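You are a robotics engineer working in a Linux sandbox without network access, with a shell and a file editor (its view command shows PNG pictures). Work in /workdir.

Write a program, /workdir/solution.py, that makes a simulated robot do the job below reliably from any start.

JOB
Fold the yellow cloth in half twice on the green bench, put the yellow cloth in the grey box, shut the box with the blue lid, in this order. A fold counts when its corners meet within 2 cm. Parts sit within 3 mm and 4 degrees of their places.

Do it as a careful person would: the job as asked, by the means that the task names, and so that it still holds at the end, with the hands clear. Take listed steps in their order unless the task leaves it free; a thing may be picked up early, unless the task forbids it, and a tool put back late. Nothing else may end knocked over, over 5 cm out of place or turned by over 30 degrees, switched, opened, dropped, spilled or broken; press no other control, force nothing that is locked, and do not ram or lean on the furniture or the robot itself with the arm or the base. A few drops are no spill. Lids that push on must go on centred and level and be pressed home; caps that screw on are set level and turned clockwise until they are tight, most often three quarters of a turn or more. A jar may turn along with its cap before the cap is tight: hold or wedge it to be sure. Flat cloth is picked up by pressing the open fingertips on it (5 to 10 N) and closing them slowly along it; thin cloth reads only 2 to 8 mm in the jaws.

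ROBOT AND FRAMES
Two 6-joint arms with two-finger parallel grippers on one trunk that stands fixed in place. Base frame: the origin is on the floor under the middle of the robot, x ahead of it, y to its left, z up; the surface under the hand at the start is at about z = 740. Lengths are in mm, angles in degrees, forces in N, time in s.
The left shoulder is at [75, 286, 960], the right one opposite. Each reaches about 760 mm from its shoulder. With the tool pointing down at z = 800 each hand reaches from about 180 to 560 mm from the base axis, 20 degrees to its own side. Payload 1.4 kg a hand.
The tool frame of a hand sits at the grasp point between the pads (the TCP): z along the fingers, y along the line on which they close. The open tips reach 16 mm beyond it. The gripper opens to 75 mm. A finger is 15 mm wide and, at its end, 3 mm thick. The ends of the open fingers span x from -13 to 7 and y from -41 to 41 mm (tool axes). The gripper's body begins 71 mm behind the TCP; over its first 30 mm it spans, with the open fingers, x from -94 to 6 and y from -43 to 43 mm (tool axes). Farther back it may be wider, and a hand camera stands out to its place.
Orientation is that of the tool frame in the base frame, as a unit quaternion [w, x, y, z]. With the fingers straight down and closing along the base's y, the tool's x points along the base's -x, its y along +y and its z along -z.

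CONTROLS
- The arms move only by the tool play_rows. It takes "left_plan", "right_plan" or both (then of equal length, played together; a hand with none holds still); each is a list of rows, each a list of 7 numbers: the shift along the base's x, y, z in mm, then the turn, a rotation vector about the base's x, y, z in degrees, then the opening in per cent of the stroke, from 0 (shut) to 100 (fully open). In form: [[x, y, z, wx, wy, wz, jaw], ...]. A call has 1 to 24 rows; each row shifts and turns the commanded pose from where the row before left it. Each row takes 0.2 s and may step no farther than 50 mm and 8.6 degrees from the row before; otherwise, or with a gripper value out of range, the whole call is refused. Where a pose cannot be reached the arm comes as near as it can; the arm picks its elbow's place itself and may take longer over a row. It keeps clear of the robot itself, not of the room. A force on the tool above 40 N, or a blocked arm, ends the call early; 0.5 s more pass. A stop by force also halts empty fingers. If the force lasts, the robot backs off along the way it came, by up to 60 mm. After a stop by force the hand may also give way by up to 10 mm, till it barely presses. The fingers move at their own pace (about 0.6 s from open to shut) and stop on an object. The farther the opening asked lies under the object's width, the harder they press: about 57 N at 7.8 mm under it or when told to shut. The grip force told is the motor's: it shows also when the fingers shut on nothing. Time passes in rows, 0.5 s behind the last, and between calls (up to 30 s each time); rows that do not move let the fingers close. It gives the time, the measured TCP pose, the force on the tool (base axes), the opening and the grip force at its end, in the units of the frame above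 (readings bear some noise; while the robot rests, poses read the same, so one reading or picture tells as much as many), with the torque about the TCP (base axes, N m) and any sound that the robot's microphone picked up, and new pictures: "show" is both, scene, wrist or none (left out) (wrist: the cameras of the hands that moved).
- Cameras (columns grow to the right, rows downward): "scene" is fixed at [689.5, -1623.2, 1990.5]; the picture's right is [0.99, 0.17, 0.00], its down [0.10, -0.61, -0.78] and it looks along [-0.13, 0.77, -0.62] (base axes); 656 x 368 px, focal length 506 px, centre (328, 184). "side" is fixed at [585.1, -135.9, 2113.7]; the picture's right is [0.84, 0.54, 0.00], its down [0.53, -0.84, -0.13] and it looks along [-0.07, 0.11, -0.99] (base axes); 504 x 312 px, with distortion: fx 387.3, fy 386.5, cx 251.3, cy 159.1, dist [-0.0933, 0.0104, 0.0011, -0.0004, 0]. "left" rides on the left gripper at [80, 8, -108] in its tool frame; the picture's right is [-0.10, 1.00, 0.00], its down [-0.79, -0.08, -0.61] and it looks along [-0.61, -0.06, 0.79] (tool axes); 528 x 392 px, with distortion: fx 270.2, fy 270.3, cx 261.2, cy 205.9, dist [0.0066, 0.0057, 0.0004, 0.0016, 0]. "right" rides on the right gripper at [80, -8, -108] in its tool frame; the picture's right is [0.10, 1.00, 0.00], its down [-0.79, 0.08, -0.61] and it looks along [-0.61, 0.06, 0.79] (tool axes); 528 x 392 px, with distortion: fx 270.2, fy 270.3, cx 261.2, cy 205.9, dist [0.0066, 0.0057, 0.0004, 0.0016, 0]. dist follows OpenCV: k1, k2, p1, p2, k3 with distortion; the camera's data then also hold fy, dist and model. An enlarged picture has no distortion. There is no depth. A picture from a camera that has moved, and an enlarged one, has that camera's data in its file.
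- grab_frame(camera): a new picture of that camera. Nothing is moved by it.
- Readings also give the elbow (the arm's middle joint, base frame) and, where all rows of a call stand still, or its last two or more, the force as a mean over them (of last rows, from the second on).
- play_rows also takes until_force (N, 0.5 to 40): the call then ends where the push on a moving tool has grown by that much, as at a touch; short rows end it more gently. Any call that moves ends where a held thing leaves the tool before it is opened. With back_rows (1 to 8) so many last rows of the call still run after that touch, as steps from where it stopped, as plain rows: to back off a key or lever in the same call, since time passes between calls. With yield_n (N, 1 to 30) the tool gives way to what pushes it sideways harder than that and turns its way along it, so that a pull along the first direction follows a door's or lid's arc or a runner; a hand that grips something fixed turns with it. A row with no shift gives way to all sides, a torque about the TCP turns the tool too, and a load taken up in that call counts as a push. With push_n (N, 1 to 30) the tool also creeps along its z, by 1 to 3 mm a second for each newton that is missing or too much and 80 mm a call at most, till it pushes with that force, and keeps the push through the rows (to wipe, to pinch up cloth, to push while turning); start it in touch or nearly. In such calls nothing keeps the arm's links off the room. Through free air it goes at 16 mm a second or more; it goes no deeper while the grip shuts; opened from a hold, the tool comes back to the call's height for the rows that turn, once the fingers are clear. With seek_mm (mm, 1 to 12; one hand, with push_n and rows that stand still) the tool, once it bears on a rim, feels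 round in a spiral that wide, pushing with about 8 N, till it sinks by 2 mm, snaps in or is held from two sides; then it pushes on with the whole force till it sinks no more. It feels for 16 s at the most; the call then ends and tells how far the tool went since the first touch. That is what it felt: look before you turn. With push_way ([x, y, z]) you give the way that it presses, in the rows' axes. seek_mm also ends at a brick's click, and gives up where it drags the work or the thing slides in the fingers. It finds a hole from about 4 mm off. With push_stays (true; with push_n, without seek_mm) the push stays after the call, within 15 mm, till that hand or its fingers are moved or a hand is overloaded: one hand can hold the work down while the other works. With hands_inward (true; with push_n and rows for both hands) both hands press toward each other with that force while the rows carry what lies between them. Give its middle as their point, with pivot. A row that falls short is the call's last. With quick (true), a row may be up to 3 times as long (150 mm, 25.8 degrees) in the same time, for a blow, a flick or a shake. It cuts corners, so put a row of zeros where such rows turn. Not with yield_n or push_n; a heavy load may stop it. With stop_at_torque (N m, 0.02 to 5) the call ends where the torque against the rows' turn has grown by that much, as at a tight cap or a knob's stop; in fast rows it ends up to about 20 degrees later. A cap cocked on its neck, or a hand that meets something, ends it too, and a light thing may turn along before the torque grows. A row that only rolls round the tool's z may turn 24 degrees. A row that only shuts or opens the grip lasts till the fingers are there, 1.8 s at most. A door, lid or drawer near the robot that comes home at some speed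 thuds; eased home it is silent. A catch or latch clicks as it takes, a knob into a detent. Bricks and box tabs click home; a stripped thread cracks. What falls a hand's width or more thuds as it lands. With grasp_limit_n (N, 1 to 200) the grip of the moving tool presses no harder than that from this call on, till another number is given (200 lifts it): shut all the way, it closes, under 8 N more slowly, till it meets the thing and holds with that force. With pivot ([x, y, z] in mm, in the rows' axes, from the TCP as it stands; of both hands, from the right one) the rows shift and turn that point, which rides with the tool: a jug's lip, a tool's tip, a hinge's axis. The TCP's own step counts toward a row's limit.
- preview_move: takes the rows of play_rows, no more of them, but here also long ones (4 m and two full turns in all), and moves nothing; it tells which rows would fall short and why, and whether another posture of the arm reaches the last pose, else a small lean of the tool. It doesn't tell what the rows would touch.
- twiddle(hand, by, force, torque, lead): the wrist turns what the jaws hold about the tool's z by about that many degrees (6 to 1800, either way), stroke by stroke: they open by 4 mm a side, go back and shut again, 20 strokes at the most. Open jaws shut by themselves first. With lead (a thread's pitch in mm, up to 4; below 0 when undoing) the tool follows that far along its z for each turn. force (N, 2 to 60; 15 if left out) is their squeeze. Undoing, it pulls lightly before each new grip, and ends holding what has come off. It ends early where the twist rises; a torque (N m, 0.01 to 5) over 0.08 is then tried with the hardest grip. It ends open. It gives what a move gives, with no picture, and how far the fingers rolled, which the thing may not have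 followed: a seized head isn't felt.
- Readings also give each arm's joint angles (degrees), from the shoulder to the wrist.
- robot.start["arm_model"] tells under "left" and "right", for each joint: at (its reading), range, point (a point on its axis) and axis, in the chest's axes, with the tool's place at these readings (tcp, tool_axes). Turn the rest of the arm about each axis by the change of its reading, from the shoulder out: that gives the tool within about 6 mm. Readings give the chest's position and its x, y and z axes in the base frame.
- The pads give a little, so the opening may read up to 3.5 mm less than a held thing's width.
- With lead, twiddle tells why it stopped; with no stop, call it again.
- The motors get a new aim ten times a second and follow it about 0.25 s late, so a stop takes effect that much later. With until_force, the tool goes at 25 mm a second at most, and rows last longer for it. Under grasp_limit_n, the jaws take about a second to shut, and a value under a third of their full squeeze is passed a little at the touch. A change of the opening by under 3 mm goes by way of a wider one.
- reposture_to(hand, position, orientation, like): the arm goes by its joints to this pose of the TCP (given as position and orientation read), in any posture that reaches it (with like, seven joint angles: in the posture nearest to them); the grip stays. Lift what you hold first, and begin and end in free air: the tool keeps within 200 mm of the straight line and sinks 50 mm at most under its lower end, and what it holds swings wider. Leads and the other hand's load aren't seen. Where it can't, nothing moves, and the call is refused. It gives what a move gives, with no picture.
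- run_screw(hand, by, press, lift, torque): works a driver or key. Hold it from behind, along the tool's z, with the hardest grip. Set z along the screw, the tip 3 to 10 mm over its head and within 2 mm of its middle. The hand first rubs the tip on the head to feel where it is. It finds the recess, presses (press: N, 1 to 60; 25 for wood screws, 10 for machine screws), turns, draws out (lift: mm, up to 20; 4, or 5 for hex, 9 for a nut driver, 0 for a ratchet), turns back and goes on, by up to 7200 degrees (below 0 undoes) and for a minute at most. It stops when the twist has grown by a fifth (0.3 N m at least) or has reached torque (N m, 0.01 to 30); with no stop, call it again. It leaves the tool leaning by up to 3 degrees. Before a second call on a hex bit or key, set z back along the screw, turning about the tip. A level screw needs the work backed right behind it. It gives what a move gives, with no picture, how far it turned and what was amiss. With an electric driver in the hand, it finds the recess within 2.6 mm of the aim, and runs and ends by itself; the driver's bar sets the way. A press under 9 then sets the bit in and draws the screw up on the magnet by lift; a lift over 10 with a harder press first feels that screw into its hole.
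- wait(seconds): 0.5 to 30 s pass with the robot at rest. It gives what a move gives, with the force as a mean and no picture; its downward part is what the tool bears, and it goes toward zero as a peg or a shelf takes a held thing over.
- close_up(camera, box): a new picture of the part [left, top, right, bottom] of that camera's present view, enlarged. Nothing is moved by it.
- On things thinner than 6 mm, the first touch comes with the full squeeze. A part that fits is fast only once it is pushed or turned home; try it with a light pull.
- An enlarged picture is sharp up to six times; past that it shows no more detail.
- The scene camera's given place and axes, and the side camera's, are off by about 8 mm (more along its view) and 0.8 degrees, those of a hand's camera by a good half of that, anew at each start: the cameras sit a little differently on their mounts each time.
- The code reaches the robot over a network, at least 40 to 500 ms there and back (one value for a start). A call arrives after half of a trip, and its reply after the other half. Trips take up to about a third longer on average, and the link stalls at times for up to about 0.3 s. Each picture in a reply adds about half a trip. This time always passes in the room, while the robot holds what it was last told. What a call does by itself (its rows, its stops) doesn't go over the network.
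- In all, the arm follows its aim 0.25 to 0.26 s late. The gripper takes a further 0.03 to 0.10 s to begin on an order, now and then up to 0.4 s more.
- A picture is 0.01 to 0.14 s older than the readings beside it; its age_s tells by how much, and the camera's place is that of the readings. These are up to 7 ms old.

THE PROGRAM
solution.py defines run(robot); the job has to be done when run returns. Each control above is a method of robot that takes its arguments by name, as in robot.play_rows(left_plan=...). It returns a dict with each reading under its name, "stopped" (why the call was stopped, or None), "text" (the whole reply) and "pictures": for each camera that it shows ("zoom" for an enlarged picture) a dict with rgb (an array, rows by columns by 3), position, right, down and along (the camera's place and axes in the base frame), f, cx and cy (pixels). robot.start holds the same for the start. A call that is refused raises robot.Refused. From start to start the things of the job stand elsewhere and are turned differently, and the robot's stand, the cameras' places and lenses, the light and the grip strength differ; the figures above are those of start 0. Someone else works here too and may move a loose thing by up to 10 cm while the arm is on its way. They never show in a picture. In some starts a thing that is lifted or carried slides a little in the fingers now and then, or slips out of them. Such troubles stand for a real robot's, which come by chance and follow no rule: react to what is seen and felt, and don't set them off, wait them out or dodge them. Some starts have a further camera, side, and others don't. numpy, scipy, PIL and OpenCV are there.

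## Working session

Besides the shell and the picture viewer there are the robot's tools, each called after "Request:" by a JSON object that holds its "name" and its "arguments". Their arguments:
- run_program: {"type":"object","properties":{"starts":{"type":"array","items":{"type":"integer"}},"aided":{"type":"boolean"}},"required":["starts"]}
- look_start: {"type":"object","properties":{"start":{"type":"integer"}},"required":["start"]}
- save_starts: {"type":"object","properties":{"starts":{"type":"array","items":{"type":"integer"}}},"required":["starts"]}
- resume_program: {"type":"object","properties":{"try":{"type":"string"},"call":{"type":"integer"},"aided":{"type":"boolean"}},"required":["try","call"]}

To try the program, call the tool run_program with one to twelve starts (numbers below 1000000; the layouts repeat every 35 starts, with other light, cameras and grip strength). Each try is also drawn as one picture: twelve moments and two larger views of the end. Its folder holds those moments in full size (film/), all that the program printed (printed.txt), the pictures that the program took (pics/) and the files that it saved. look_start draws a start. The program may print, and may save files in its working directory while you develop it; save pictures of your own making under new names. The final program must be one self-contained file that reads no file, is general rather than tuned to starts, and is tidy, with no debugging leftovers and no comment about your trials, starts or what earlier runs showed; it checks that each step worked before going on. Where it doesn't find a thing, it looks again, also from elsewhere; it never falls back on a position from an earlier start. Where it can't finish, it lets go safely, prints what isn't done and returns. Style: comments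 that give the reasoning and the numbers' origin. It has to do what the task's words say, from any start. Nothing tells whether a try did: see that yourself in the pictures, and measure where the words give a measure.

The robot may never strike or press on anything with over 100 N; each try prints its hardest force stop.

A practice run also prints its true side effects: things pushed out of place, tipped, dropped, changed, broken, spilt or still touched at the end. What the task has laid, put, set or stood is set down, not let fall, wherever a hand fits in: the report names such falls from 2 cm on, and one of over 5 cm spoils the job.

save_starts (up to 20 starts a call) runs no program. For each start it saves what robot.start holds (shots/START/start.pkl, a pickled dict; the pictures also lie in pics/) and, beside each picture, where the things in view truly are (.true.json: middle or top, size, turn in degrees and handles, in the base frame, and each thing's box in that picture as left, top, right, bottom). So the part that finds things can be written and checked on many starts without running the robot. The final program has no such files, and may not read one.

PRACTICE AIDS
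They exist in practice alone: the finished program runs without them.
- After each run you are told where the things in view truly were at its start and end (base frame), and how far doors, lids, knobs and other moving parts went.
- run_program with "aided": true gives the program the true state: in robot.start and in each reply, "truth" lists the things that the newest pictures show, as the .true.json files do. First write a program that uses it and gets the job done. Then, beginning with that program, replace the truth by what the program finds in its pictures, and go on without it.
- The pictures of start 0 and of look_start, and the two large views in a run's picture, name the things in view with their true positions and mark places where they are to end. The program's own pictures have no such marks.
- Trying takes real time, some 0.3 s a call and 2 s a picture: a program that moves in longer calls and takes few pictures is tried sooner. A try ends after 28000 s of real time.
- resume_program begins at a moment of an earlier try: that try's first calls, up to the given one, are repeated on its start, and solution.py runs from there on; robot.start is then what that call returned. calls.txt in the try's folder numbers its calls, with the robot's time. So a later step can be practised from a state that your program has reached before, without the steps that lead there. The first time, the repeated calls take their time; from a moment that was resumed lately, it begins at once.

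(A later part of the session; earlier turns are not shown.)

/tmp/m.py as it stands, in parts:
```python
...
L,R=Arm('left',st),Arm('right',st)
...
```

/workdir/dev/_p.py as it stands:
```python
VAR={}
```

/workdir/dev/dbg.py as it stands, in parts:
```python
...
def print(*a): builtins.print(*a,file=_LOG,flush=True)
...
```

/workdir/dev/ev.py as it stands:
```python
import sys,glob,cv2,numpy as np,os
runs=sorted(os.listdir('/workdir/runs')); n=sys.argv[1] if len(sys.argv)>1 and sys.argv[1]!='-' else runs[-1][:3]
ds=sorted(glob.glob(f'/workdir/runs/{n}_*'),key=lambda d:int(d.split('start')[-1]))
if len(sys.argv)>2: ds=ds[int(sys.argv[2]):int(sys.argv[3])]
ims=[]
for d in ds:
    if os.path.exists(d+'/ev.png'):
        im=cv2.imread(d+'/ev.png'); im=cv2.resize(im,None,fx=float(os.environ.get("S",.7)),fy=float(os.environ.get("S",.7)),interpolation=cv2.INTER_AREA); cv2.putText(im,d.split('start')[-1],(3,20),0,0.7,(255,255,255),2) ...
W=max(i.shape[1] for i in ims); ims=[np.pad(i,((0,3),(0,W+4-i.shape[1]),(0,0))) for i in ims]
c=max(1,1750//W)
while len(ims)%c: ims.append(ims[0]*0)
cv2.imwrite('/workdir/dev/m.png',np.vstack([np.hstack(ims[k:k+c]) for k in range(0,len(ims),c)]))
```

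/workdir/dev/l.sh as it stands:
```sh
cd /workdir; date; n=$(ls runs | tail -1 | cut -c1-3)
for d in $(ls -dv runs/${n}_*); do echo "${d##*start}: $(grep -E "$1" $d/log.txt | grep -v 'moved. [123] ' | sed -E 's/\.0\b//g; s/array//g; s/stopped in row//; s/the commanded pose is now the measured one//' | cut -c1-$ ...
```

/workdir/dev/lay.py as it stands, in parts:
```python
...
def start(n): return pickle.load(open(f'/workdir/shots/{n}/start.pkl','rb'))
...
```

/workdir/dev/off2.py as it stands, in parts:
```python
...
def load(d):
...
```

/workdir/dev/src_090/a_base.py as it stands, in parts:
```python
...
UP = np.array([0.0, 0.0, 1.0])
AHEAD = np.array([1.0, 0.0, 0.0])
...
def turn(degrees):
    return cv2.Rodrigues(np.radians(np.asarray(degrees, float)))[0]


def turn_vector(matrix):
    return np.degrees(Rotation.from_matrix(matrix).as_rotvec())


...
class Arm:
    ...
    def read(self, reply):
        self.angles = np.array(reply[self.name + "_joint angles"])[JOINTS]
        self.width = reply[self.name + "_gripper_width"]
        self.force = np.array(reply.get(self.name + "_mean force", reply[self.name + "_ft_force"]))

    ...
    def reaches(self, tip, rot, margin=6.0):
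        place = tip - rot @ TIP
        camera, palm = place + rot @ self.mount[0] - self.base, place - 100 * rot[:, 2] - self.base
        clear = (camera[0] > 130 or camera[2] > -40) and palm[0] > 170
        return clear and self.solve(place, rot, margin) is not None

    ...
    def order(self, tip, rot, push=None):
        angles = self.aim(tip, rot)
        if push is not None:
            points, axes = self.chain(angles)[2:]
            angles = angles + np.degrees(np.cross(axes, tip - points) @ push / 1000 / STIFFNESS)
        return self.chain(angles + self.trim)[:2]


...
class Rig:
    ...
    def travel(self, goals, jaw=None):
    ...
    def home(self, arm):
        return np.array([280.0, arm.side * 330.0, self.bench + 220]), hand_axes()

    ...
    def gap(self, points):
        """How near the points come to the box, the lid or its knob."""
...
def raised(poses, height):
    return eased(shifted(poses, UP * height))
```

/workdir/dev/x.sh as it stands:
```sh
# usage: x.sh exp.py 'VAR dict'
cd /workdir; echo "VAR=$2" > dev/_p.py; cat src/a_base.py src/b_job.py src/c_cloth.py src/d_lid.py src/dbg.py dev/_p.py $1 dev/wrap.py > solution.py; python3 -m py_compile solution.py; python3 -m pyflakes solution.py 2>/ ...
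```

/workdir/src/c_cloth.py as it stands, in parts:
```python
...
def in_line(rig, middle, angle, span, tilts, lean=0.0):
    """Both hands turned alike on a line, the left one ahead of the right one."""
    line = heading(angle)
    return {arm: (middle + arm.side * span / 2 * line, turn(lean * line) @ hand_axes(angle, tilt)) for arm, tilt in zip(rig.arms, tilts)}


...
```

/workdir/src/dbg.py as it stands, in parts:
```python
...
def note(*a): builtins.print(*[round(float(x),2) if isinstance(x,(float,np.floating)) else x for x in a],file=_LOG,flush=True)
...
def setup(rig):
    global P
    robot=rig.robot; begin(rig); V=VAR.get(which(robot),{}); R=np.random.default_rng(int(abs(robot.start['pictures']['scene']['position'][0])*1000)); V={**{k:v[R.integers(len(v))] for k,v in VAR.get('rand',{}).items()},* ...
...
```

Request:
{"name": "run_program", "arguments": {"starts": [1,2,3,4,8,9,10,12,13,14,22,23], "aided": true}}

```text
start 1: the program ran to its end; ended at 62 s after 48 calls; force stops 0; side effects: none; picture: runs/091_start1/film.png
truly, at the start (base frame, mm): yellow cloth middle [479.0, -72.0, 741.0]; green bench top [599.0, -50.0, 740.0], turned -90.0 degrees; box top [450.0, -370.0, 744.0], turned -90.0 degrees; blue lid middle [436.0, 246.0, 758.0], turned 1.0 degrees; grey box middle [450.0, -370.0, 762.0], turned -90.0 degrees
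truly, at the end (base frame, mm): yellow cloth middle [437.0, -53.0, 741.0]; green bench top [599.0, -50.0, 740.0], turned -90.0 degrees; box top [450.0, -370.0, 744.0], turned -90.0 degrees; blue lid middle [436.0, 246.0, 758.0], turned 1.0 degrees; grey box middle [450.0, -370.0, 762.0], turned -90.0 degrees
fold: the hand met something on its way down

start 2: the program ran to its end; ended at 48 s after 39 calls; force stops 0; side effects: gc cloth is still touched; picture: runs/091_start2/film.png
truly, at the start (base frame, mm): yellow cloth middle [447.0, -26.0, 741.0]; green bench top [549.0, -50.0, 740.0], turned -90.0 degrees; box top [400.0, -370.0, 744.0], turned -90.0 degrees; blue lid middle [412.0, 326.0, 758.0], turned -103.0 degrees; grey box middle [400.0, -370.0, 762.0], turned -90.0 degrees
truly, at the end (base frame, mm): yellow cloth middle [444.0, -19.0, 741.0]; green bench top [549.0, -50.0, 740.0], turned -90.0 degrees; box top [400.0, -370.0, 744.0], turned -90.0 degrees; blue lid middle [412.0, 326.0, 758.0], turned -103.0 degrees; grey box middle [400.0, -370.0, 762.0], turned -90.0 degrees
fold: the hand met something on its way down

start 3: the program ran to its end; ended at 66 s after 48 calls; force stops 0; side effects: none; picture: runs/091_start3/film.png
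truly, at the start (base frame, mm): yellow cloth middle [392.0, 21.0, 741.0]; green bench top [549.0, 0.0, 740.0], turned -90.0 degrees; box top [400.0, -320.0, 744.0], turned -90.0 degrees; blue lid middle [432.0, 356.0, 758.0], turned 54.0 degrees; grey box middle [400.0, -320.0, 762.0], turned -90.0 degrees
truly, at the end (base frame, mm): yellow cloth middle [413.0, 21.0, 741.0]; green bench top [549.0, 0.0, 740.0], turned -90.0 degrees; box top [400.0, -320.0, 744.0], turned -90.0 degrees; blue lid middle [432.0, 356.0, 758.0], turned 54.0 degrees; grey box middle [400.0, -320.0, 762.0], turned -90.0 degrees
fold: the hand met something on its way down

start 4: the program ran to its end; ended at 54 s after 45 calls; force stops 0; side effects: none; picture: runs/091_start4/film.png
truly, at the start (base frame, mm): yellow cloth middle [375.0, 2.0, 741.0]; green bench top [549.0, 0.0, 740.0], turned -90.0 degrees; box top [400.0, -320.0, 744.0], turned -90.0 degrees; blue lid middle [519.0, 420.0, 758.0], turned 106.0 degrees; grey box middle [400.0, -320.0, 762.0], turned -90.0 degrees
truly, at the end (base frame, mm): yellow cloth middle [406.0, 2.0, 741.0]; green bench top [549.0, 0.0, 740.0], turned -90.0 degrees; box top [400.0, -320.0, 744.0], turned -90.0 degrees; blue lid middle [519.0, 420.0, 758.0], turned 106.0 degrees; grey box middle [400.0, -320.0, 762.0], turned -90.0 degrees
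fold: the hand met something on its way down

start 8: the program ran to its end; ended at 55 s after 45 calls; force stops 0; side effects: none; picture: runs/091_start8/film.png
truly, at the start (base frame, mm): yellow cloth middle [514.0, -42.0, 741.0]; green bench top [649.0, -50.0, 740.0], turned -90.0 degrees; box top [500.0, -370.0, 744.0], turned -90.0 degrees; blue lid middle [570.0, 317.0, 758.0], turned 94.0 degrees; grey box middle [500.0, -370.0, 762.0], turned -90.0 degrees
truly, at the end (base frame, mm): yellow cloth middle [474.0, -43.0, 741.0]; green bench top [649.0, -50.0, 740.0], turned -90.0 degrees; box top [500.0, -370.0, 744.0], turned -90.0 degrees; blue lid middle [570.0, 317.0, 758.0], turned 94.0 degrees; grey box middle [500.0, -370.0, 762.0], turned -90.0 degrees
fold: the hand met something on its way down

start 9: the program ran to its end; ended at 49 s after 39 calls; force stops 0; side effects: none; picture: runs/091_start9/film.png
truly, at the start (base frame, mm): yellow cloth middle [396.0, -46.0, 741.0]; green bench top [549.0, 0.0, 740.0], turned -90.0 degrees; box top [400.0, -320.0, 744.0], turned -90.0 degrees; blue lid middle [459.0, 301.0, 758.0], turned -161.0 degrees; grey box middle [400.0, -320.0, 762.0], turned -90.0 degrees
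truly, at the end (base frame, mm): yellow cloth middle [408.0, -47.0, 741.0]; green bench top [549.0, 0.0, 740.0], turned -90.0 degrees; box top [400.0, -320.0, 744.0], turned -90.0 degrees; blue lid middle [459.0, 301.0, 758.0], turned -161.0 degrees; grey box middle [400.0, -320.0, 762.0], turned -90.0 degrees
fold: a move was cut short

start 10: the program ran to its end; ended at 60 s after 38 calls; force stops 0; side effects: none; picture: runs/091_start10/film.png
truly, at the start (base frame, mm): yellow cloth middle [380.0, -56.0, 741.0]; green bench top [549.0, -50.0, 740.0], turned -90.0 degrees; box top [400.0, -370.0, 744.0], turned -90.0 degrees; blue lid middle [454.0, 301.0, 758.0], turned 178.0 degrees; grey box middle [400.0, -370.0, 762.0], turned -90.0 degrees
truly, at the end (base frame, mm): yellow cloth middle [409.0, -55.0, 741.0]; green bench top [549.0, -50.0, 740.0], turned -90.0 degrees; box top [400.0, -370.0, 744.0], turned -90.0 degrees; blue lid middle [454.0, 301.0, 758.0], turned 178.0 degrees; grey box middle [400.0, -370.0, 762.0], turned -90.0 degrees
fold: a move was cut short

start 12: the program ran to its end; ended at 44 s after 39 calls; force stops 0; side effects: none; picture: runs/091_start12/film.png
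truly, at the start (base frame, mm): yellow cloth middle [458.0, -19.0, 741.0]; green bench top [599.0, 0.0, 740.0], turned -90.0 degrees; box top [450.0, -320.0, 744.0], turned -90.0 degrees; blue lid middle [472.0, 371.0, 758.0], turned 111.0 degrees; grey box middle [450.0, -320.0, 762.0], turned -90.0 degrees
truly, at the end (base frame, mm): yellow cloth middle [458.0, -19.0, 741.0]; green bench top [599.0, 0.0, 740.0], turned -90.0 degrees; box top [450.0, -320.0, 744.0], turned -90.0 degrees; blue lid middle [472.0, 371.0, 758.0], turned 111.0 degrees; grey box middle [450.0, -320.0, 762.0], turned -90.0 degrees
fold: the hand met something on its way down

start 13: the program ran to its end; ended at 38 s after 29 calls; force stops 0; side effects: none; picture: runs/091_start13/film.png
truly, at the start (base frame, mm): yellow cloth middle [426.0, -17.0, 741.0]; green bench top [599.0, 0.0, 740.0], turned -90.0 degrees; box top [450.0, -320.0, 744.0], turned -90.0 degrees; blue lid middle [504.0, 355.0, 758.0], turned 124.0 degrees; grey box middle [450.0, -320.0, 762.0], turned -90.0 degrees
truly, at the end (base frame, mm): yellow cloth middle [426.0, -17.0, 741.0]; green bench top [599.0, 0.0, 740.0], turned -90.0 degrees; box top [450.0, -320.0, 744.0], turned -90.0 degrees; blue lid middle [504.0, 355.0, 758.0], turned 124.0 degrees; grey box middle [450.0, -320.0, 762.0], turned -90.0 degrees
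fold: a move was cut short

start 14: the program ran to its end; ended at 39 s after 35 calls; force stops 0; side effects: none; picture: runs/091_start14/film.png
truly, at the start (base frame, mm): yellow cloth middle [416.0, -40.0, 741.0]; green bench top [549.0, -50.0, 740.0], turned -90.0 degrees; box top [400.0, -370.0, 744.0], turned -90.0 degrees; blue lid middle [440.0, 389.0, 758.0], turned -97.0 degrees; grey box middle [400.0, -370.0, 762.0], turned -90.0 degrees
truly, at the end (base frame, mm): yellow cloth middle [416.0, -40.0, 741.0]; green bench top [549.0, -50.0, 740.0], turned -90.0 degrees; box top [400.0, -370.0, 744.0], turned -90.0 degrees; blue lid middle [440.0, 389.0, 758.0], turned -97.0 degrees; grey box middle [400.0, -370.0, 762.0], turned -90.0 degrees
fold: the hand met something on its way down

start 22: the program ran to its end; ended at 155 s after 73 calls; force stops 0; side effects: none; picture: runs/091_start22/film.png
truly, at the start (base frame, mm): yellow cloth middle [412.0, -37.0, 741.0]; green bench top [549.0, -50.0, 740.0], turned -90.0 degrees; box top [400.0, -370.0, 744.0], turned -90.0 degrees; blue lid middle [371.0, 266.0, 758.0], turned 139.0 degrees; grey box middle [400.0, -370.0, 762.0], turned -90.0 degrees
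truly, at the end (base frame, mm): yellow cloth middle [430.0, -9.0, 745.0]; green bench top [549.0, -50.0, 740.0], turned -90.0 degrees; box top [400.0, -370.0, 744.0], turned -90.0 degrees; blue lid middle [371.0, 266.0, 758.0], turned 139.0 degrees; grey box middle [400.0, -370.0, 762.0], turned -90.0 degrees
fold: the fingers did not get both layers

start 23: the program ran to its end; ended at 62 s after 38 calls; force stops 0; side effects: none; picture: runs/091_start23/film.png
truly, at the start (base frame, mm): yellow cloth middle [369.0, -37.0, 741.0]; green bench top [549.0, -50.0, 740.0], turned -90.0 degrees; box top [400.0, -370.0, 744.0], turned -90.0 degrees; blue lid middle [507.0, 324.0, 758.0], turned 144.0 degrees; grey box middle [400.0, -370.0, 762.0], turned -90.0 degrees
truly, at the end (base frame, mm): yellow cloth middle [406.0, -37.0, 741.0]; green bench top [549.0, -50.0, 740.0], turned -90.0 degrees; box top [400.0, -370.0, 744.0], turned -90.0 degrees; blue lid middle [507.0, 324.0, 758.0], turned 144.0 degrees; grey box middle [400.0, -370.0, 762.0], turned -90.0 degrees
fold: a move was cut short
```

```bash
cd /workdir && W=150 bash dev/l.sh 'TROUBLE|^extent|draw near|^tilts|STOPPED|^strip site'; S=1 python3 dev/ev.py - 0 12
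```

```text
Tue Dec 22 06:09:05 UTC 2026
1: draw near [-50.  20.   0.] 35.5|tilts [438.5 -52.2 740.3] -2.59 [39. 15.]|STOPPED 47.5 ['left hand short: row 5 (row 5: the arm would meet the other arm; short by 14 mm and 4 degrees)', 'right hand short: row 5 (row 5: the a|strip site 9.57 [420.  -60.  739.3] 45|STOPPED 50.9 ['left hand short: row 3 (row 3: the arm would meet the other arm; short by 12 mm and 3 degrees)', 'right hand short: row 3 (row 3: the a|STOPPED 51.7 ['left hand short: row 1 (row 1: the arm would meet the other arm; short by 35 mm and 7 degrees)', 'right hand short: row 1 (row 1: the a|STOPPED 52.5 ['left hand short: row 1 (row 1: the arm would meet the other arm; short by 43 mm and 8 degrees)'] [36.1, 36.1]|STOPPED 56.7 ['left hand short: row 10 (row 10: the arm would meet the other arm; short by 7 mm and 1 degrees)'] [36.1, 36.1]|extent [153, None, 127, 171] [0, 0]|STOPPED 61.5 [' 2 (left hand): the arm was blocked (arm near the other arm); the commanded pose is now the'] [0, 0]|TROUBLE fold the hand met something on its way down|
2: tilts [451.5 -27.1 741.7] -9.51 [36. 15.]|STOPPED 29.6 ['left hand short: row 5 (row 5: the arm would meet the other arm; short by 24 mm and 5 degrees)', 'right hand short: row 5 (row 5: the a|strip site 2 [430.   10.  740.7] 45|STOPPED 33 ['left hand short: row 4 (row 4: the arm would meet the other arm; short by 9 mm and 2 degrees)', 'right hand short: row 4 (row 4: the arm |STOPPED 33.8 ['left hand short: row 1 (row 1: the arm would meet the other arm; short by 48 mm and 8 degrees)'] [36.1, 36.1]|STOPPED 35.6 ['left hand short: row 1 (row 1: the arm would meet the other arm; short by 14 mm and 2 degrees)', ' 2 (left hand): the arm was blocked (|STOPPED 38.4 ['left hand short: row 10 (row 10: the arm would meet the other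 arm; short by 4 mm and 1 degrees)', 'the right forearm leant on something|extent [128, None, 132, 133] [0, 2.3]|STOPPED 47.8 [' 2 (left hand): the arm was blocked (forearm on the other arm); the commanded pose is now t'] [0, 2.3]|TROUBLE fold the hand met something on its way down|
3: draw near [30.  0.  0.] 64.26|tilts [413.4  22.8 741.4] -2.71 [21.  0.]|STOPPED 51.6 ['left hand short: row 6 (row 6: the arm would meet the other arm; short by 25 mm and 7 degrees)'] [36.2, 36]|strip site 2 [430.   10.  740.4] 45|STOPPED 55.6 ['left hand short: row 2 (row 2: the arm would meet the other arm; short by 10 mm and 2 degrees)'] [36.2, 36]|STOPPED 56.7 ['left hand short: row 2 (row 2: the arm would meet the other arm; short by 35 mm and 6 degrees)'] [36.2, 36]|STOPPED 57.7 ['left hand short: row 1 (row 1: the arm would meet the other arm; short by 48 mm and 8 degrees)'] [36.2, 36]|STOPPED 58.6 ['left hand short: row 1 (row 1: the arm would meet the other arm; short by 49 mm and 8 degrees)'] [36.2, 36]|STOPPED 60.2 ['left hand short: row 1 (row 1: the arm would meet the other arm; short by 4 mm and 1 degrees)'] [36.2, 36]|extent [192, None, 89, None] [0, 0]|STOPPED 65.5 [' 3 (left hand): the arm was blocked (arm near the other arm); the commanded pose is now the'] [0, 0]|TROUBLE fold the hand met something on its way down|
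4: draw near [40.  0.  0.] 55.39|tilts [404.1   5.8 740.9] -14 [24.  0.]|STOPPED 46.4 ['left hand short: row 6 (row 6: the arm would meet the other arm; short by 21 mm and 5 degrees)', 'right hand short: row 6 (row 6: the a|strip site 2 [430.   10.  739.9] 45|STOPPED 49.7 ['left hand short: row 2 (row 2: the arm would meet the other arm; short by 12 mm and 2 degrees)', 'right hand short: row 2 (row 2: the a|STOPPED 50.5 ['left hand short: row 1 (row 1: the arm would meet the other arm; short by 44 mm and 6 degrees)'] [35.9, 35.8]|STOPPED 51.4 ['left hand short: row 2 (row 2: the arm would meet the other arm; short by 39 mm and 5 degrees)', 'right hand short: row 2 (row 2: the a|STOPPED 52.2 ['left hand short: row 1 (row 1: the arm would meet the other arm; short by 14 mm and 2 degrees)', 'right hand short: row 1 (row 1: the a|STOPPED 53.2 ['left hand short: row 1 (row 1: the arm would meet the other arm; short by 5 mm and 1 degrees)'] [35.9, 35.8]|STOPPED 54 ['left hand short: row 1 (row 1: the arm would meet the other arm; short by 47 mm and 5 degrees)'] [35.9, 35.8]|TROUBLE fold the hand met something on its way down|
8: draw near [-50.   0.   0.] 16.24|tilts [475.6 -43.2 741.8] -7.74 [42. 15.]|STOPPED 47.2 ['left hand short: row 6 (row 6: the arm would meet the other arm; short by 19 mm and 5 degrees)', 'right hand short: row 6 (row 6: the a|strip site 5 [460.   10.  740.8] 45|STOPPED 50.4 ['left hand short: row 3 (row 3: the arm would meet the other arm; short by 8 mm and 2 degrees)', 'right hand short: row 3 (row 3: the ar|STOPPED 51.1 ['left hand short: row 1 (row 1: the arm would meet the other arm; short by 35 mm and 7 degrees)', 'right hand short: row 1 (row 1: the a|STOPPED 51.9 ['left hand short: row 1 (row 1: the arm would meet the other arm; short by 45 mm and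 8 degrees)'] [35.8, 35.9]|STOPPED 52.7 ['left hand short: row 1 (row 1: the arm would meet the other arm; short by 26 mm and 5 degrees)'] [35.8, 35.9]|STOPPED 54.5 ['left hand short: row 5 (row 5: the arm would meet the other arm; short by 7 mm and 1 degrees)'] [35.8, 35.9]|STOPPED 55.3 ['left hand short: row 1 (row 1: the arm would meet the other arm; short by 50 mm and 8 degrees)'] [35.8, 35.9]|TROUBLE fold the hand met something on its way down|
9: draw near [20.  0.  0.] 29.75|tilts [411.3 -42.  740.9] -1.72 [30.  0.]|STOPPED 44.8 ['left hand short: row 5 (row 5: the arm would meet the other arm; short by 3 mm and 1 degrees)'] [36.2, 35.8]|strip site 2.83 [430.  -10.  739.9] 45|STOPPED 48.5 ['left hand short: row 2 (row 2: the arm would meet the other arm; short by 15 mm and 4 degrees)'] [36.2, 35.8]|TROUBLE fold a move was cut short|
10: draw near [40.  0.  0.] 77.8|tilts [410.6 -52.3 740.8] -4.5 [33.  0.]|STOPPED 54.9 ['left hand short: row 5 (row 5: the arm would meet the other arm; short by 14 mm and 4 degrees)', 'right hand short: row 5 (row 5: the a|strip site 2.24 [430.    0.  739.8] 45|STOPPED 59.4 [' 3 (left hand): the arm was blocked (arm near the other arm); the commanded pose is now the'] [36, 35.9]|TROUBLE fold a move was cut short|
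12: tilts [461.6 -16.6 741.4] -9.96 [39. 15.]|STOPPED 31.3 ['left hand short: row 5 (row 5: the arm would meet the other arm; short by 24 mm and 5 degrees)', 'right hand short: row 5 (row 5: the a|strip site 2 [430.   10.  740.4] 45|STOPPED 34.9 ['left hand short: row 3 (row 3: the arm would meet the other arm; short by 9 mm and 2 degrees)', 'right hand short: row 3 (row 3: the ar|STOPPED 35.6 ['left hand short: row 1 (row 1: the arm would meet the other arm; short by 49 mm and 8 degrees)'] [36.2, 36.3]|STOPPED 37.8 ['left hand short: row 1 (row 1: the arm would meet the other arm; short by 9 mm and 2 degrees)'] [36.2, 36.3]|STOPPED 39.3 ['left hand short: row 2 (row 2: the arm would meet the other arm; short by 6 mm and 1 degrees)'] [36.2, 36.3]|extent [None, None, 127, 170] [0, 0]|STOPPED 44.4 [' 3 (left hand): the arm was blocked (arm near the other arm); the commanded pose is now the'] [0, 0]|TROUBLE fold the hand met something on its way down|
13: tilts [429.9 -19.2 741.5] -2.65 [27. 10.]|STOPPED 34 ['left hand short: row 5 (row 5: the arm would meet the other arm; short by 21 mm and 5 degrees)', 'right hand short: row 5 (row 5: the arm|strip site 2 [430.   10.  740.5] 45|STOPPED 37.5 [' 2 (left hand): the arm was blocked (arm near the other arm); the commanded pose is now the'] [36.1, 36.1]|TROUBLE fold a move was cut short|
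14: tilts [420.6 -39.7 740.8] -11.23 [33.  5.]|STOPPED 30.8 ['left hand short: row 5 (row 5: the arm would meet the other arm; short by 23 mm and 5 degrees)', 'right hand short: row 5 (row 5: the a|strip site 2 [430.   10.  739.8] 45|STOPPED 34.6 ['left hand short: row 3 (row 3: the arm would meet the other arm; short by 7 mm and 1 degrees)'] [35.9, 35.9]|STOPPED 35.4 ['left hand short: row 1 (row 1: the arm would meet the other arm; short by 48 mm and 8 degrees)', 'right hand short: row 1 (row 1: the a|STOPPED 36.1 ['left hand short: row 1 (row 1: the arm would meet the other arm; short by 40 mm and 6 degrees)', 'right hand short: row 1 (row 1: the a|STOPPED 36.9 ['left hand short: row 1 (row 1: the arm would meet the other arm; short by 39 mm and 6 degrees)', 'right hand short: row 1 (row 1: the a|STOPPED 38.5 [' 4 (left hand): the arm was blocked (arm near the other arm); the commanded pose is now the'] [35.9, 35.9]|TROUBLE fold the hand met something on its way down|
22: tilts [415.8 -37.  740.8] 15.54 [24.  5.]|strip site 2.24 [430.    0.  739.8] 45|extent [131, None, 132, 129] [2.8, 2.9]|extents [138, 123] 44.5 2.9|TROUBLE fold the fingers did not get both layers|
23: draw near [50.  0.  0.] 59.97|tilts [405.8 -36.3 741.2] 5.81 [24.  0.]|STOPPED 56.9 ['left hand short: row 7 (row 7: the arm would meet the other arm; short by 14 mm and 5 degrees)'] [35.8, 35.9]|strip site 2 [430.   10.  740.2] 45|STOPPED 61.7 ['left hand short: row 2 (row 2: the arm would meet the other arm; short by 15 mm and 4 degrees)'] [35.8, 35.9]|TROUBLE fold a move was cut short|
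```

View /workdir/runs/091_start12/film.png

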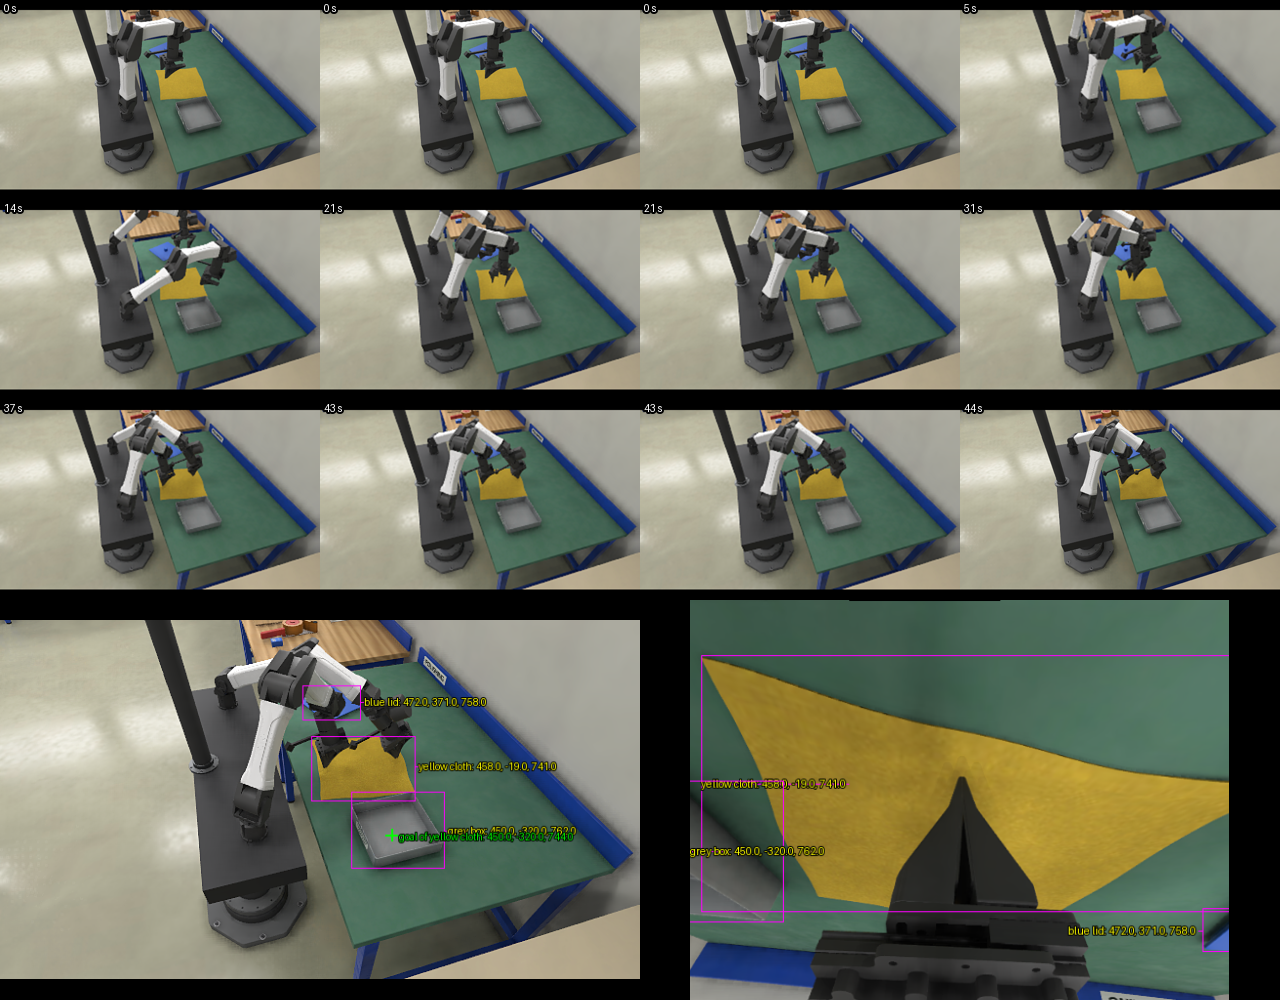

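```bash
cd /workdir && cat runs/091_start22/log.txt | cut -c1-170 | tail -32; python3 - <<'E'
import cv2,glob,numpy as np
d='/workdir/runs/091_start22/'
a=cv2.imread(d+'ev.png'); fs=sorted(glob.glob(d+'z*inspect*'))[-2:]; b=[cv2.resize(cv2.imread(f),(300,300)) for f in fs]
cv2.imwrite('/workdir/dev/m.png',np.hstack([a]+b))
E
```

```text
  [moved] 1 0 grey box [400.0, -370.0, 762.0] -90.0
calibrate 739.84 [0.12, 0.12, 0.15, 0.13, 0.14, 0.1, 0.15, 0.12, 0.14, 0.18] 0.74 10
spot box 0.41 (array([ 396. , -368. ,  784.8]), 0.0)
spot lid 0.81 (array([372. , 264. , 748.8]), -42.0)
tilts [415.8 -37.  740.8] 15.54 [24.  5.]
strip site 2.24 [430.    0.  739.8] 45
settled l 40.7 [552.5   2.7 747.3] err [ 0.   0.6 -0.5] [-0.1  0.2  0.1] F [-2.7  1.4  0.1] w 35.9
settled r 40.7 [281.2 -74.  747.3] err [ 0.5  0.5 -0.5] [ 0.1 -0.2  0. ] F [0.6 0.3 0.3] w 36.0
extent [131.0, None, 132.0, 129.0] [2.8, 2.9]
  [moved] 40 56.4 yellow cloth [409.0, -35.0, 816.0] 
carry l 56.4 [552.1   4.9 881. ] err [-4.3  1.7 -6.4] [-4.8 -7.3 -0.2] F [ 2.  -1.6 -0.3] w 2.8
carry r 56.4 [279.8 -74.8 883.8] err [ 3.   0.8 -3.6] [ 0.5 -0.4  0. ] F [-0.8 -2.6 -2.1] w 2.8
  [moved] 41 59.9 yellow cloth [342.0, 82.0, 823.0] 
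carry l 59.9 [447.  182.8 884.3] err [-3.8 -1.8 -3.1] [-0.1  0.9 -0.8] F [ 0.3 -0.8  0.1] w 2.8
carry r 59.9 [249.7 -18.3 890.9] err [4.2 2.5 3.5] [ 0.9 -1.1 -0.5] F [-1.  -0.7  0.5] w 2.8
  [moved] 42 65.4 yellow cloth [425.0, 4.0, 744.0] 
carry l 65.4 [568.6  61.7 756.1] err [-4.2 -0.9  0.3] [-0.7  0.6 -0.2] F [-5.1  2.2  0.5] w 2.8
carry r 65.4 [ 371.7 -138.6  758.2] err [4.3 4.2 2.3] [ 0.7 -1.   0. ] F [-1.7  0.3 -1.2] w 2.8
spot box 0.22 (array([ 720. , -288. ,  784.8]), 24.000000000000004)
spot lid 0.16 (array([376. , 260. , 748.8]), -42.0)
inspect [[263.0, -60.0], [377.0, -157.0], [591.0, 48.0], [485.0, 151.0]] [149.9 296.1 147.8 306.5]
packet site [440.  -30.  739.8] [0. 0. 0.]
settled l 87.4 [372.4  55.4 765.4] err [-0.7  0.5 -0.5] [0.1 0.  0. ] F [0.  0.3 1.7] w 74.9
settled r 87.4 [484.2 -59.3 765.3] err [ 0.5  1.5 -0.5] [-0.1 -0.2  0.2] F [-0.6 -1.3  0.6] w 74.9
edge again left 2.02
edge again right 6.19
settled l 92.7 [389.4  35.9 747.7] err [-3.1  1.2 -2.1] [ 0.3  0.8 -0.4] F [-4.8  3.7  2.4] w 74.9
settled r 92.7 [474.4 -51.8 746.6] err [ 2.6 -3.4 -3.3] [-0.2 -0.4 -0.4] F [ 2.2 -3.2 -0.6] w 74.9
  [moved] 65 102.7 yellow cloth [435.0, -7.0, 744.0] 
yaws [0.0, 0.0] 134
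extents [138.0, 123.0] 44.5 2.9
TROUBLE fold the fingers did not get both layers
```

View /workdir/dev/m.png

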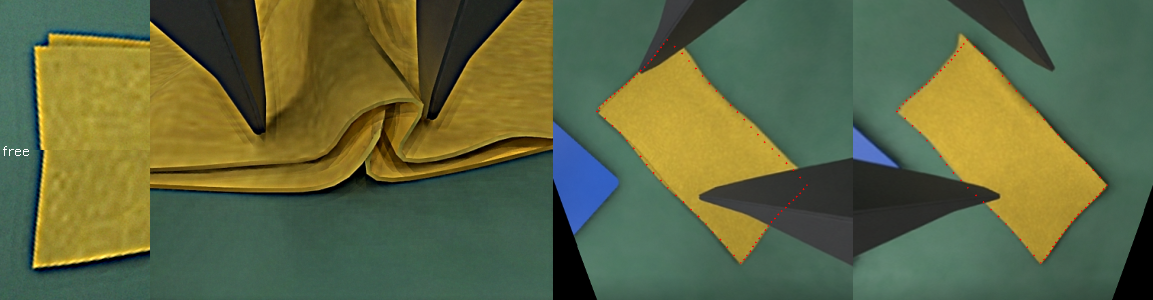

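```bash
cd /workdir && cat > dev/e40.py <<'E'
def run(robot):
    rig=Rig(robot); setup(rig); L,R=rig.arms
    rig.travel({a:rig.home(a) for a in rig.arms},36)
    y=P['y']
    def ok(poses):
        if not all(a.reaches(*p,4.) for a,p in poses.items()): return '.'
        st=[raised(poses,60),poses]; plans={}
        for arm in rig.arms:
            tr=[arm.command]+[arm.order(*p[arm]) for p in st]
            plans[arm.name+'_plan']=[[*(b[0]-a[0]).tolist(),*turn_vector(b[1]@a[1].T).tolist(),48.] for a,b in zip(tr,tr[1:])]
        t=robot.preview_move(**plans)['text']
        return '#' if 'fall short' not in t else 'b' if 'body' in t else 'x'
    for x in (410,440,470,500):
        for yaw in (-10,0,8,16,24):
            c=np.array([x+8.,y,741]); row=''
            tf=next((t for t in range(15,49,3) if L.reaches(*in_line(rig,c+8*UP+6*AHEAD,yaw,279,(t,t))[L],4.)),None)
            if tf is not None:
                for tn in (-10,0,10,20,30,40): row+=ok(in_line(rig,c,yaw,279,(tf,tn)))
            note('MAP',x,y,yaw,tf,row)
E
bash dev/x.sh dev/e40.py "{0:dict(y=-60),1:dict(y=-30),2:dict(y=0),3:dict(y=30)}"
```

```text
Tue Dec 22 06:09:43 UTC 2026
```

Request:
{"name": "run_program", "arguments": {"starts": [0,1,2,3], "aided": true}}

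```text
start 0: the program ran to its end; ended at 12 s after 39 calls; force stops 0; side effects: none; picture: runs/092_start0/film.png
truly, at the start (base frame, mm): yellow cloth middle [379.0, -26.0, 741.0]; green bench top [549.0, 0.0, 740.0], turned -90.0 degrees; box top [400.0, -320.0, 744.0], turned -90.0 degrees; blue lid middle [392.0, 344.0, 758.0], turned -119.0 degrees; grey box middle [400.0, -320.0, 762.0], turned -90.0 degrees
truly, at the end (base frame, mm): yellow cloth middle [379.0, -26.0, 741.0]; green bench top [549.0, 0.0, 740.0], turned -90.0 degrees; box top [400.0, -320.0, 744.0], turned -90.0 degrees; blue lid middle [392.0, 344.0, 758.0], turned -119.0 degrees; grey box middle [400.0, -320.0, 762.0], turned -90.0 degrees

start 1: the program ran to its end; ended at 11 s after 68 calls; force stops 0; side effects: none; picture: runs/092_start1/film.png
truly, at the start (base frame, mm): yellow cloth middle [479.0, -72.0, 741.0]; green bench top [599.0, -50.0, 740.0], turned -90.0 degrees; box top [450.0, -370.0, 744.0], turned -90.0 degrees; blue lid middle [436.0, 246.0, 758.0], turned 1.0 degrees; grey box middle [450.0, -370.0, 762.0], turned -90.0 degrees
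truly, at the end (base frame, mm): yellow cloth middle [479.0, -72.0, 741.0]; green bench top [599.0, -50.0, 740.0], turned -90.0 degrees; box top [450.0, -370.0, 744.0], turned -90.0 degrees; blue lid middle [436.0, 246.0, 758.0], turned 1.0 degrees; grey box middle [450.0, -370.0, 762.0], turned -90.0 degrees

start 2: the program ran to its end; ended at 9 s after 99 calls; force stops 0; side effects: none; picture: runs/092_start2/film.png
truly, at the start (base frame, mm): yellow cloth middle [447.0, -26.0, 741.0]; green bench top [549.0, -50.0, 740.0], turned -90.0 degrees; box top [400.0, -370.0, 744.0], turned -90.0 degrees; blue lid middle [412.0, 326.0, 758.0], turned -103.0 degrees; grey box middle [400.0, -370.0, 762.0], turned -90.0 degrees
truly, at the end (base frame, mm): yellow cloth middle [447.0, -26.0, 741.0]; green bench top [549.0, -50.0, 740.0], turned -90.0 degrees; box top [400.0, -370.0, 744.0], turned -90.0 degrees; blue lid middle [412.0, 326.0, 758.0], turned -103.0 degrees; grey box middle [400.0, -370.0, 762.0], turned -90.0 degrees

start 3: the program ran to its end; ended at 24 s after 99 calls; force stops 0; side effects: none; picture: runs/092_start3/film.png
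truly, at the start (base frame, mm): yellow cloth middle [392.0, 21.0, 741.0]; green bench top [549.0, 0.0, 740.0], turned -90.0 degrees; box top [400.0, -320.0, 744.0], turned -90.0 degrees; blue lid middle [432.0, 356.0, 758.0], turned 54.0 degrees; grey box middle [400.0, -320.0, 762.0], turned -90.0 degrees
truly, at the end (base frame, mm): yellow cloth middle [392.0, 21.0, 741.0]; green bench top [549.0, 0.0, 740.0], turned -90.0 degrees; box top [400.0, -320.0, 744.0], turned -90.0 degrees; blue lid middle [432.0, 356.0, 758.0], turned 54.0 degrees; grey box middle [400.0, -320.0, 762.0], turned -90.0 degrees
```

```bash
cd /workdir; for k in 0 1 2 3; do grep MAP runs/092_start$k/log.txt | cut -c5- | awk '{printf "%-28s\n",$0}' > /tmp/m$k; done; paste /tmp/m0 /tmp/m1 /tmp/m2 /tmp/m3
```

```text
410 -60 -10 36 xx....       	410 -30 -10 33 x#....       	410 0 -10 27 x#....         	410 30 -10 24 x#....        
410 -60 0 36 #x....         	410 -30 0 30 x#....         	410 0 0 27 ##....           	410 30 0 21 ##....          
410 -60 8 36 x#....         	410 -30 8 30 ##....         	410 0 8 24 ##....           	410 30 8 21 ##....          
410 -60 16 33 x##...        	410 -30 16 27 ###...        	410 0 16 21 ###...          	410 30 16 18 ###...         
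410 -60 24 30 ####..        	410 -30 24 24 ###...        	410 0 24 18 ####..          	410 30 24 15 x###..         
440 -60 -10 45 xxxx..       	440 -30 -10 39 xxx#..       	440 0 -10 33 xx##..         	440 30 -10 30 xxxx..        
440 -60 0 42 xxx#..         	440 -30 0 36 #x##..         	440 0 0 33 ####..           	440 30 0 30 ####..          
440 -60 8 42 xxx#..         	440 -30 8 36 xx##..         	440 0 8 30 ####..           	440 30 8 27 ####..          
440 -60 16 42 xx###.        	440 -30 16 36 x####.        	440 0 16 30 #####.          	440 30 16 24 #####.         
440 -60 24 42 xx####        	440 -30 24 33 ######        	440 0 24 27 ######          	440 30 24 21 ######         
470 -60 -10 None            	470 -30 -10 45 xxxxxx       	470 0 -10 39 xxxx##         	470 30 -10 36 xxxxxx        
470 -60 0 None              	470 -30 0 45 xxx###         	470 0 0 39 xx####           	470 30 0 36 xxx###          
470 -60 8 None              	470 -30 8 45 xx####         	470 0 8 39 xx####           	470 30 8 33 xx####          
470 -60 16 None             	470 -30 16 42 xx####        	470 0 16 39 xx####          	470 30 16 33 ######         
470 -60 24 None             	470 -30 24 42 xx####        	470 0 24 36 xx####          	470 30 24 30 ######         
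500 -60 -10 None            	500 -30 -10 None            	500 0 -10 48 xxx#xx         	500 30 -10 42 xxxxxx        
500 -60 0 None              	500 -30 0 None              	500 0 0 48 xx#x##           	500 30 0 42 xxx##x          
500 -60 8 None              	500 -30 8 None              	500 0 8 45 xxx###           	500 30 8 42 #xx###          
500 -60 16 None             	500 -30 16 None             	500 0 16 45 xxx###          	500 30 16 42 xx####         
500 -60 24 None             	500 -30 24 None             	500 0 24 45 xxx###          	500 30 24 39 xx####         
```

```bash
cd /workdir && cat > dev/t_far2.py <<'E'
import pickle,types,sys,json,glob
exec(open('/workdir/src/a_base.py').read()); exec(open('/workdir/src/b_job.py').read()); exec(open('/workdir/src/c_cloth.py').read())
def note(*a): pass
st=pickle.load(open('/workdir/shots/0/start.pkl','rb'))
rig=Rig(types.SimpleNamespace(start=st)); L,R=rig.arms
from functools import lru_cache
@lru_cache(None)
def tilt(x,y,yaw):
    c=np.array([x+8.,y,749])
    return next((t for t in range(15,52,3) if L.reaches(*in_line(rig,c+8*AHEAD,yaw,279,(t,t))[L],4.)),99)
sq=np.array([[a,b,0] for a in np.linspace(-152,152,9) for b in np.linspace(-152,152,9) if max(abs(a),abs(b))>150])
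for n in range(35):
    T={}
    for f in glob.glob(f'/workdir/shots/{n}/pics/*.true.json'):
        j=json.load(open(f)); j=j if isinstance(j,list) else j.get('things',j)
        for t in j: T[t['name']]=t
    b,l,c=T['grey box'],T['blue lid'],T['yellow cloth']; e=b['centre'][0]-210
    rig.places['box']=(np.array([*b['centre'][:2],785.]),np.eye(3)); rig.places['lid']=(np.array([*l['centre'][:2],749.]),turn(UP*l['yaw']))
    out=[]
    for yaw in (0,8,16,24):
        best=None
        for x in range(420,520,10):
            for y in range(-100,80,10):
                p=sq@turn(UP*yaw).T+[x,y,740]; g=rig.gap(p); near=x-143*math.cos(math.radians(yaw))-e
                if g>8 and near>0 and p[:,0].min()-e>-35:
                    k=(max(tilt(x,y,yaw),33),math.hypot(x-c['centre'][0],y-c['centre'][1]),x,y)
                    if best is None or k<best: best=k
        out.append('%2d (%3d,%4d)'%(best[0],best[2],best[3]) if best else '      -      ')
    print('%2d e=%d box %d lid %s cloth %s'%(n,e,b['centre'][1],l['centre'][:2],c['centre'][:2]),' | '.join(out))
E
python3 dev/t_far2.py
```

```text
 0 e=190 box -320 lid [392.0, 344.0] cloth [379.0, -26.0] 33 (420, -30) | 33 (420, -30) | 33 (420, -20) | 33 (420, -10)
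 1 e=240 box -370 lid [436.0, 246.0] cloth [479.0, -72.0] 33 (430, -20) | 33 (430, -30) | 36 (420, -60) | 51 (470, -60)
 2 e=190 box -370 lid [412.0, 326.0] cloth [447.0, -26.0] 33 (430, -20) | 33 (430, -30) | 33 (440, -20) | 33 (440, -30)
 3 e=190 box -320 lid [432.0, 356.0] cloth [392.0, 21.0] 33 (420,  20) | 33 (420,  20) | 33 (420,  20) | 33 (420,  20)
 4 e=190 box -320 lid [519.0, 420.0] cloth [375.0, 2.0] 33 (420,   0) | 33 (420,   0) | 33 (420,   0) | 33 (420,   0)
 5 e=290 box -320 lid [489.0, 315.0] cloth [485.0, -31.0] 33 (450,  10) | 33 (450,   0) | 33 (450,   0) | 39 (470, -10)
 6 e=290 box -420 lid [626.0, 242.0] cloth [558.0, -131.0] 36 (440, -20) | 36 (440, -30) | 39 (450, -40) | 42 (460, -40)
 7 e=290 box -370 lid [479.0, 251.0] cloth [515.0, -38.0] 39 (440, -40) | 39 (440, -40) | 39 (450, -40) | 45 (460, -50)
 8 e=290 box -370 lid [570.0, 317.0] cloth [514.0, -42.0] 33 (450,  10) | 33 (450,   0) | 33 (460,  10) | 33 (460,   0)
 9 e=190 box -320 lid [459.0, 301.0] cloth [396.0, -46.0] 33 (420, -30) | 33 (420, -40) | 33 (420, -20) | 33 (420, -10)
10 e=190 box -370 lid [454.0, 301.0] cloth [380.0, -56.0] 33 (420, -30) | 33 (420, -40) | 33 (420, -50) | 33 (420, -50)
11 e=190 box -420 lid [377.0, 327.0] cloth [448.0, -67.0] 33 (420, -30) | 33 (420, -40) | 33 (420, -50) | 33 (430, -40)
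12 e=240 box -320 lid [472.0, 371.0] cloth [458.0, -19.0] 33 (440,   0) | 33 (440, -10) | 33 (440, -20) | 33 (450, -10)
13 e=240 box -320 lid [504.0, 355.0] cloth [426.0, -17.0] 33 (430, -20) | 33 (430, -20) | 33 (430, -20) | 33 (430, -10)
14 e=190 box -370 lid [440.0, 389.0] cloth [416.0, -40.0] 33 (420, -30) | 33 (420, -40) | 33 (420, -40) | 33 (420, -40)
15 e=240 box -320 lid [448.0, 346.0] cloth [434.0, -15.0] 33 (430, -20) | 33 (430, -20) | 33 (430, -20) | 33 (430, -10)
16 e=190 box -420 lid [404.0, 256.0] cloth [424.0, -136.0] 33 (420, -30) | 33 (420, -40) | 33 (420, -50) | 36 (430, -50)
17 e=340 box -370 lid [532.0, 323.0] cloth [499.0, -89.0] 39 (490,  30) | 39 (490,  30) | 42 (500,  20) | 45 (510,  20)
18 e=290 box -370 lid [544.0, 221.0] cloth [547.0, -85.0] 42 (440, -60) | 45 (440, -70) | 51 (450, -80) |       -      
19 e=290 box -370 lid [498.0, 382.0] cloth [464.0, -10.0] 33 (450,  10) | 33 (450,   0) | 33 (450,   0) | 33 (460,   0)
20 e=190 box -320 lid [538.0, 372.0] cloth [449.0, 33.0] 33 (450,  30) | 33 (450,  30) | 33 (450,  30) | 33 (450,  30)
21 e=240 box -320 lid [443.0, 329.0] cloth [493.0, -42.0] 33 (430, -20) | 33 (450,   0) | 33 (440, -20) | 33 (460,   0)
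22 e=190 box -370 lid [371.0, 266.0] cloth [412.0, -37.0] 36 (420, -40) | 33 (420, -40) | 33 (420, -40) | 33 (420, -40)
23 e=190 box -370 lid [507.0, 324.0] cloth [369.0, -37.0] 33 (420, -30) | 33 (420, -40) | 33 (420, -40) | 33 (420, -40)
24 e=240 box -320 lid [629.0, 313.0] cloth [454.0, -19.0] 33 (440,   0) | 33 (440, -10) | 33 (440, -20) | 33 (450, -10)
25 e=240 box -320 lid [407.0, 409.0] cloth [417.0, -14.0] 33 (420, -10) | 33 (420, -10) | 33 (420, -10) | 33 (420, -10)
26 e=290 box -420 lid [509.0, 220.0] cloth [469.0, -140.0] 48 (440, -80) | 51 (440, -90) | 99 (470,-100) |       -      
27 e=340 box -270 lid [559.0, 362.0] cloth [583.0, 47.0] 36 (490,  60) | 39 (500,  50) | 39 (500,  40) |       -      
28 e=340 box -270 lid [567.0, 370.0] cloth [524.0, 39.0] 36 (490,  60) | 36 (490,  50) | 36 (500,  60) | 39 (510,  60)
29 e=190 box -370 lid [516.0, 322.0] cloth [447.0, -70.0] 33 (420, -30) | 33 (420, -40) | 33 (420, -50) | 33 (420, -50)
30 e=240 box -320 lid [411.0, 296.0] cloth [489.0, -28.0] 33 (450,  10) | 33 (450,   0) | 33 (460,  10) | 33 (460,   0)
31 e=240 box -320 lid [512.0, 299.0] cloth [427.0, -10.0] 33 (430, -10) | 33 (430, -10) | 33 (420, -30) | 51 (510, -10)
32 e=240 box -420 lid [513.0, 307.0] cloth [478.0, -69.0] 33 (430, -20) | 33 (430, -30) | 33 (420, -50) | 33 (440, -30)
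33 e=240 box -320 lid [527.0, 418.0] cloth [400.0, 29.0] 33 (420,  30) | 33 (420,  30) | 33 (420,  30) | 33 (420,  30)
34 e=290 box -370 lid [583.0, 277.0] cloth [455.0, -25.0] 39 (450, -30) | 39 (440, -40) | 39 (450, -40) | 42 (460, -40)
```

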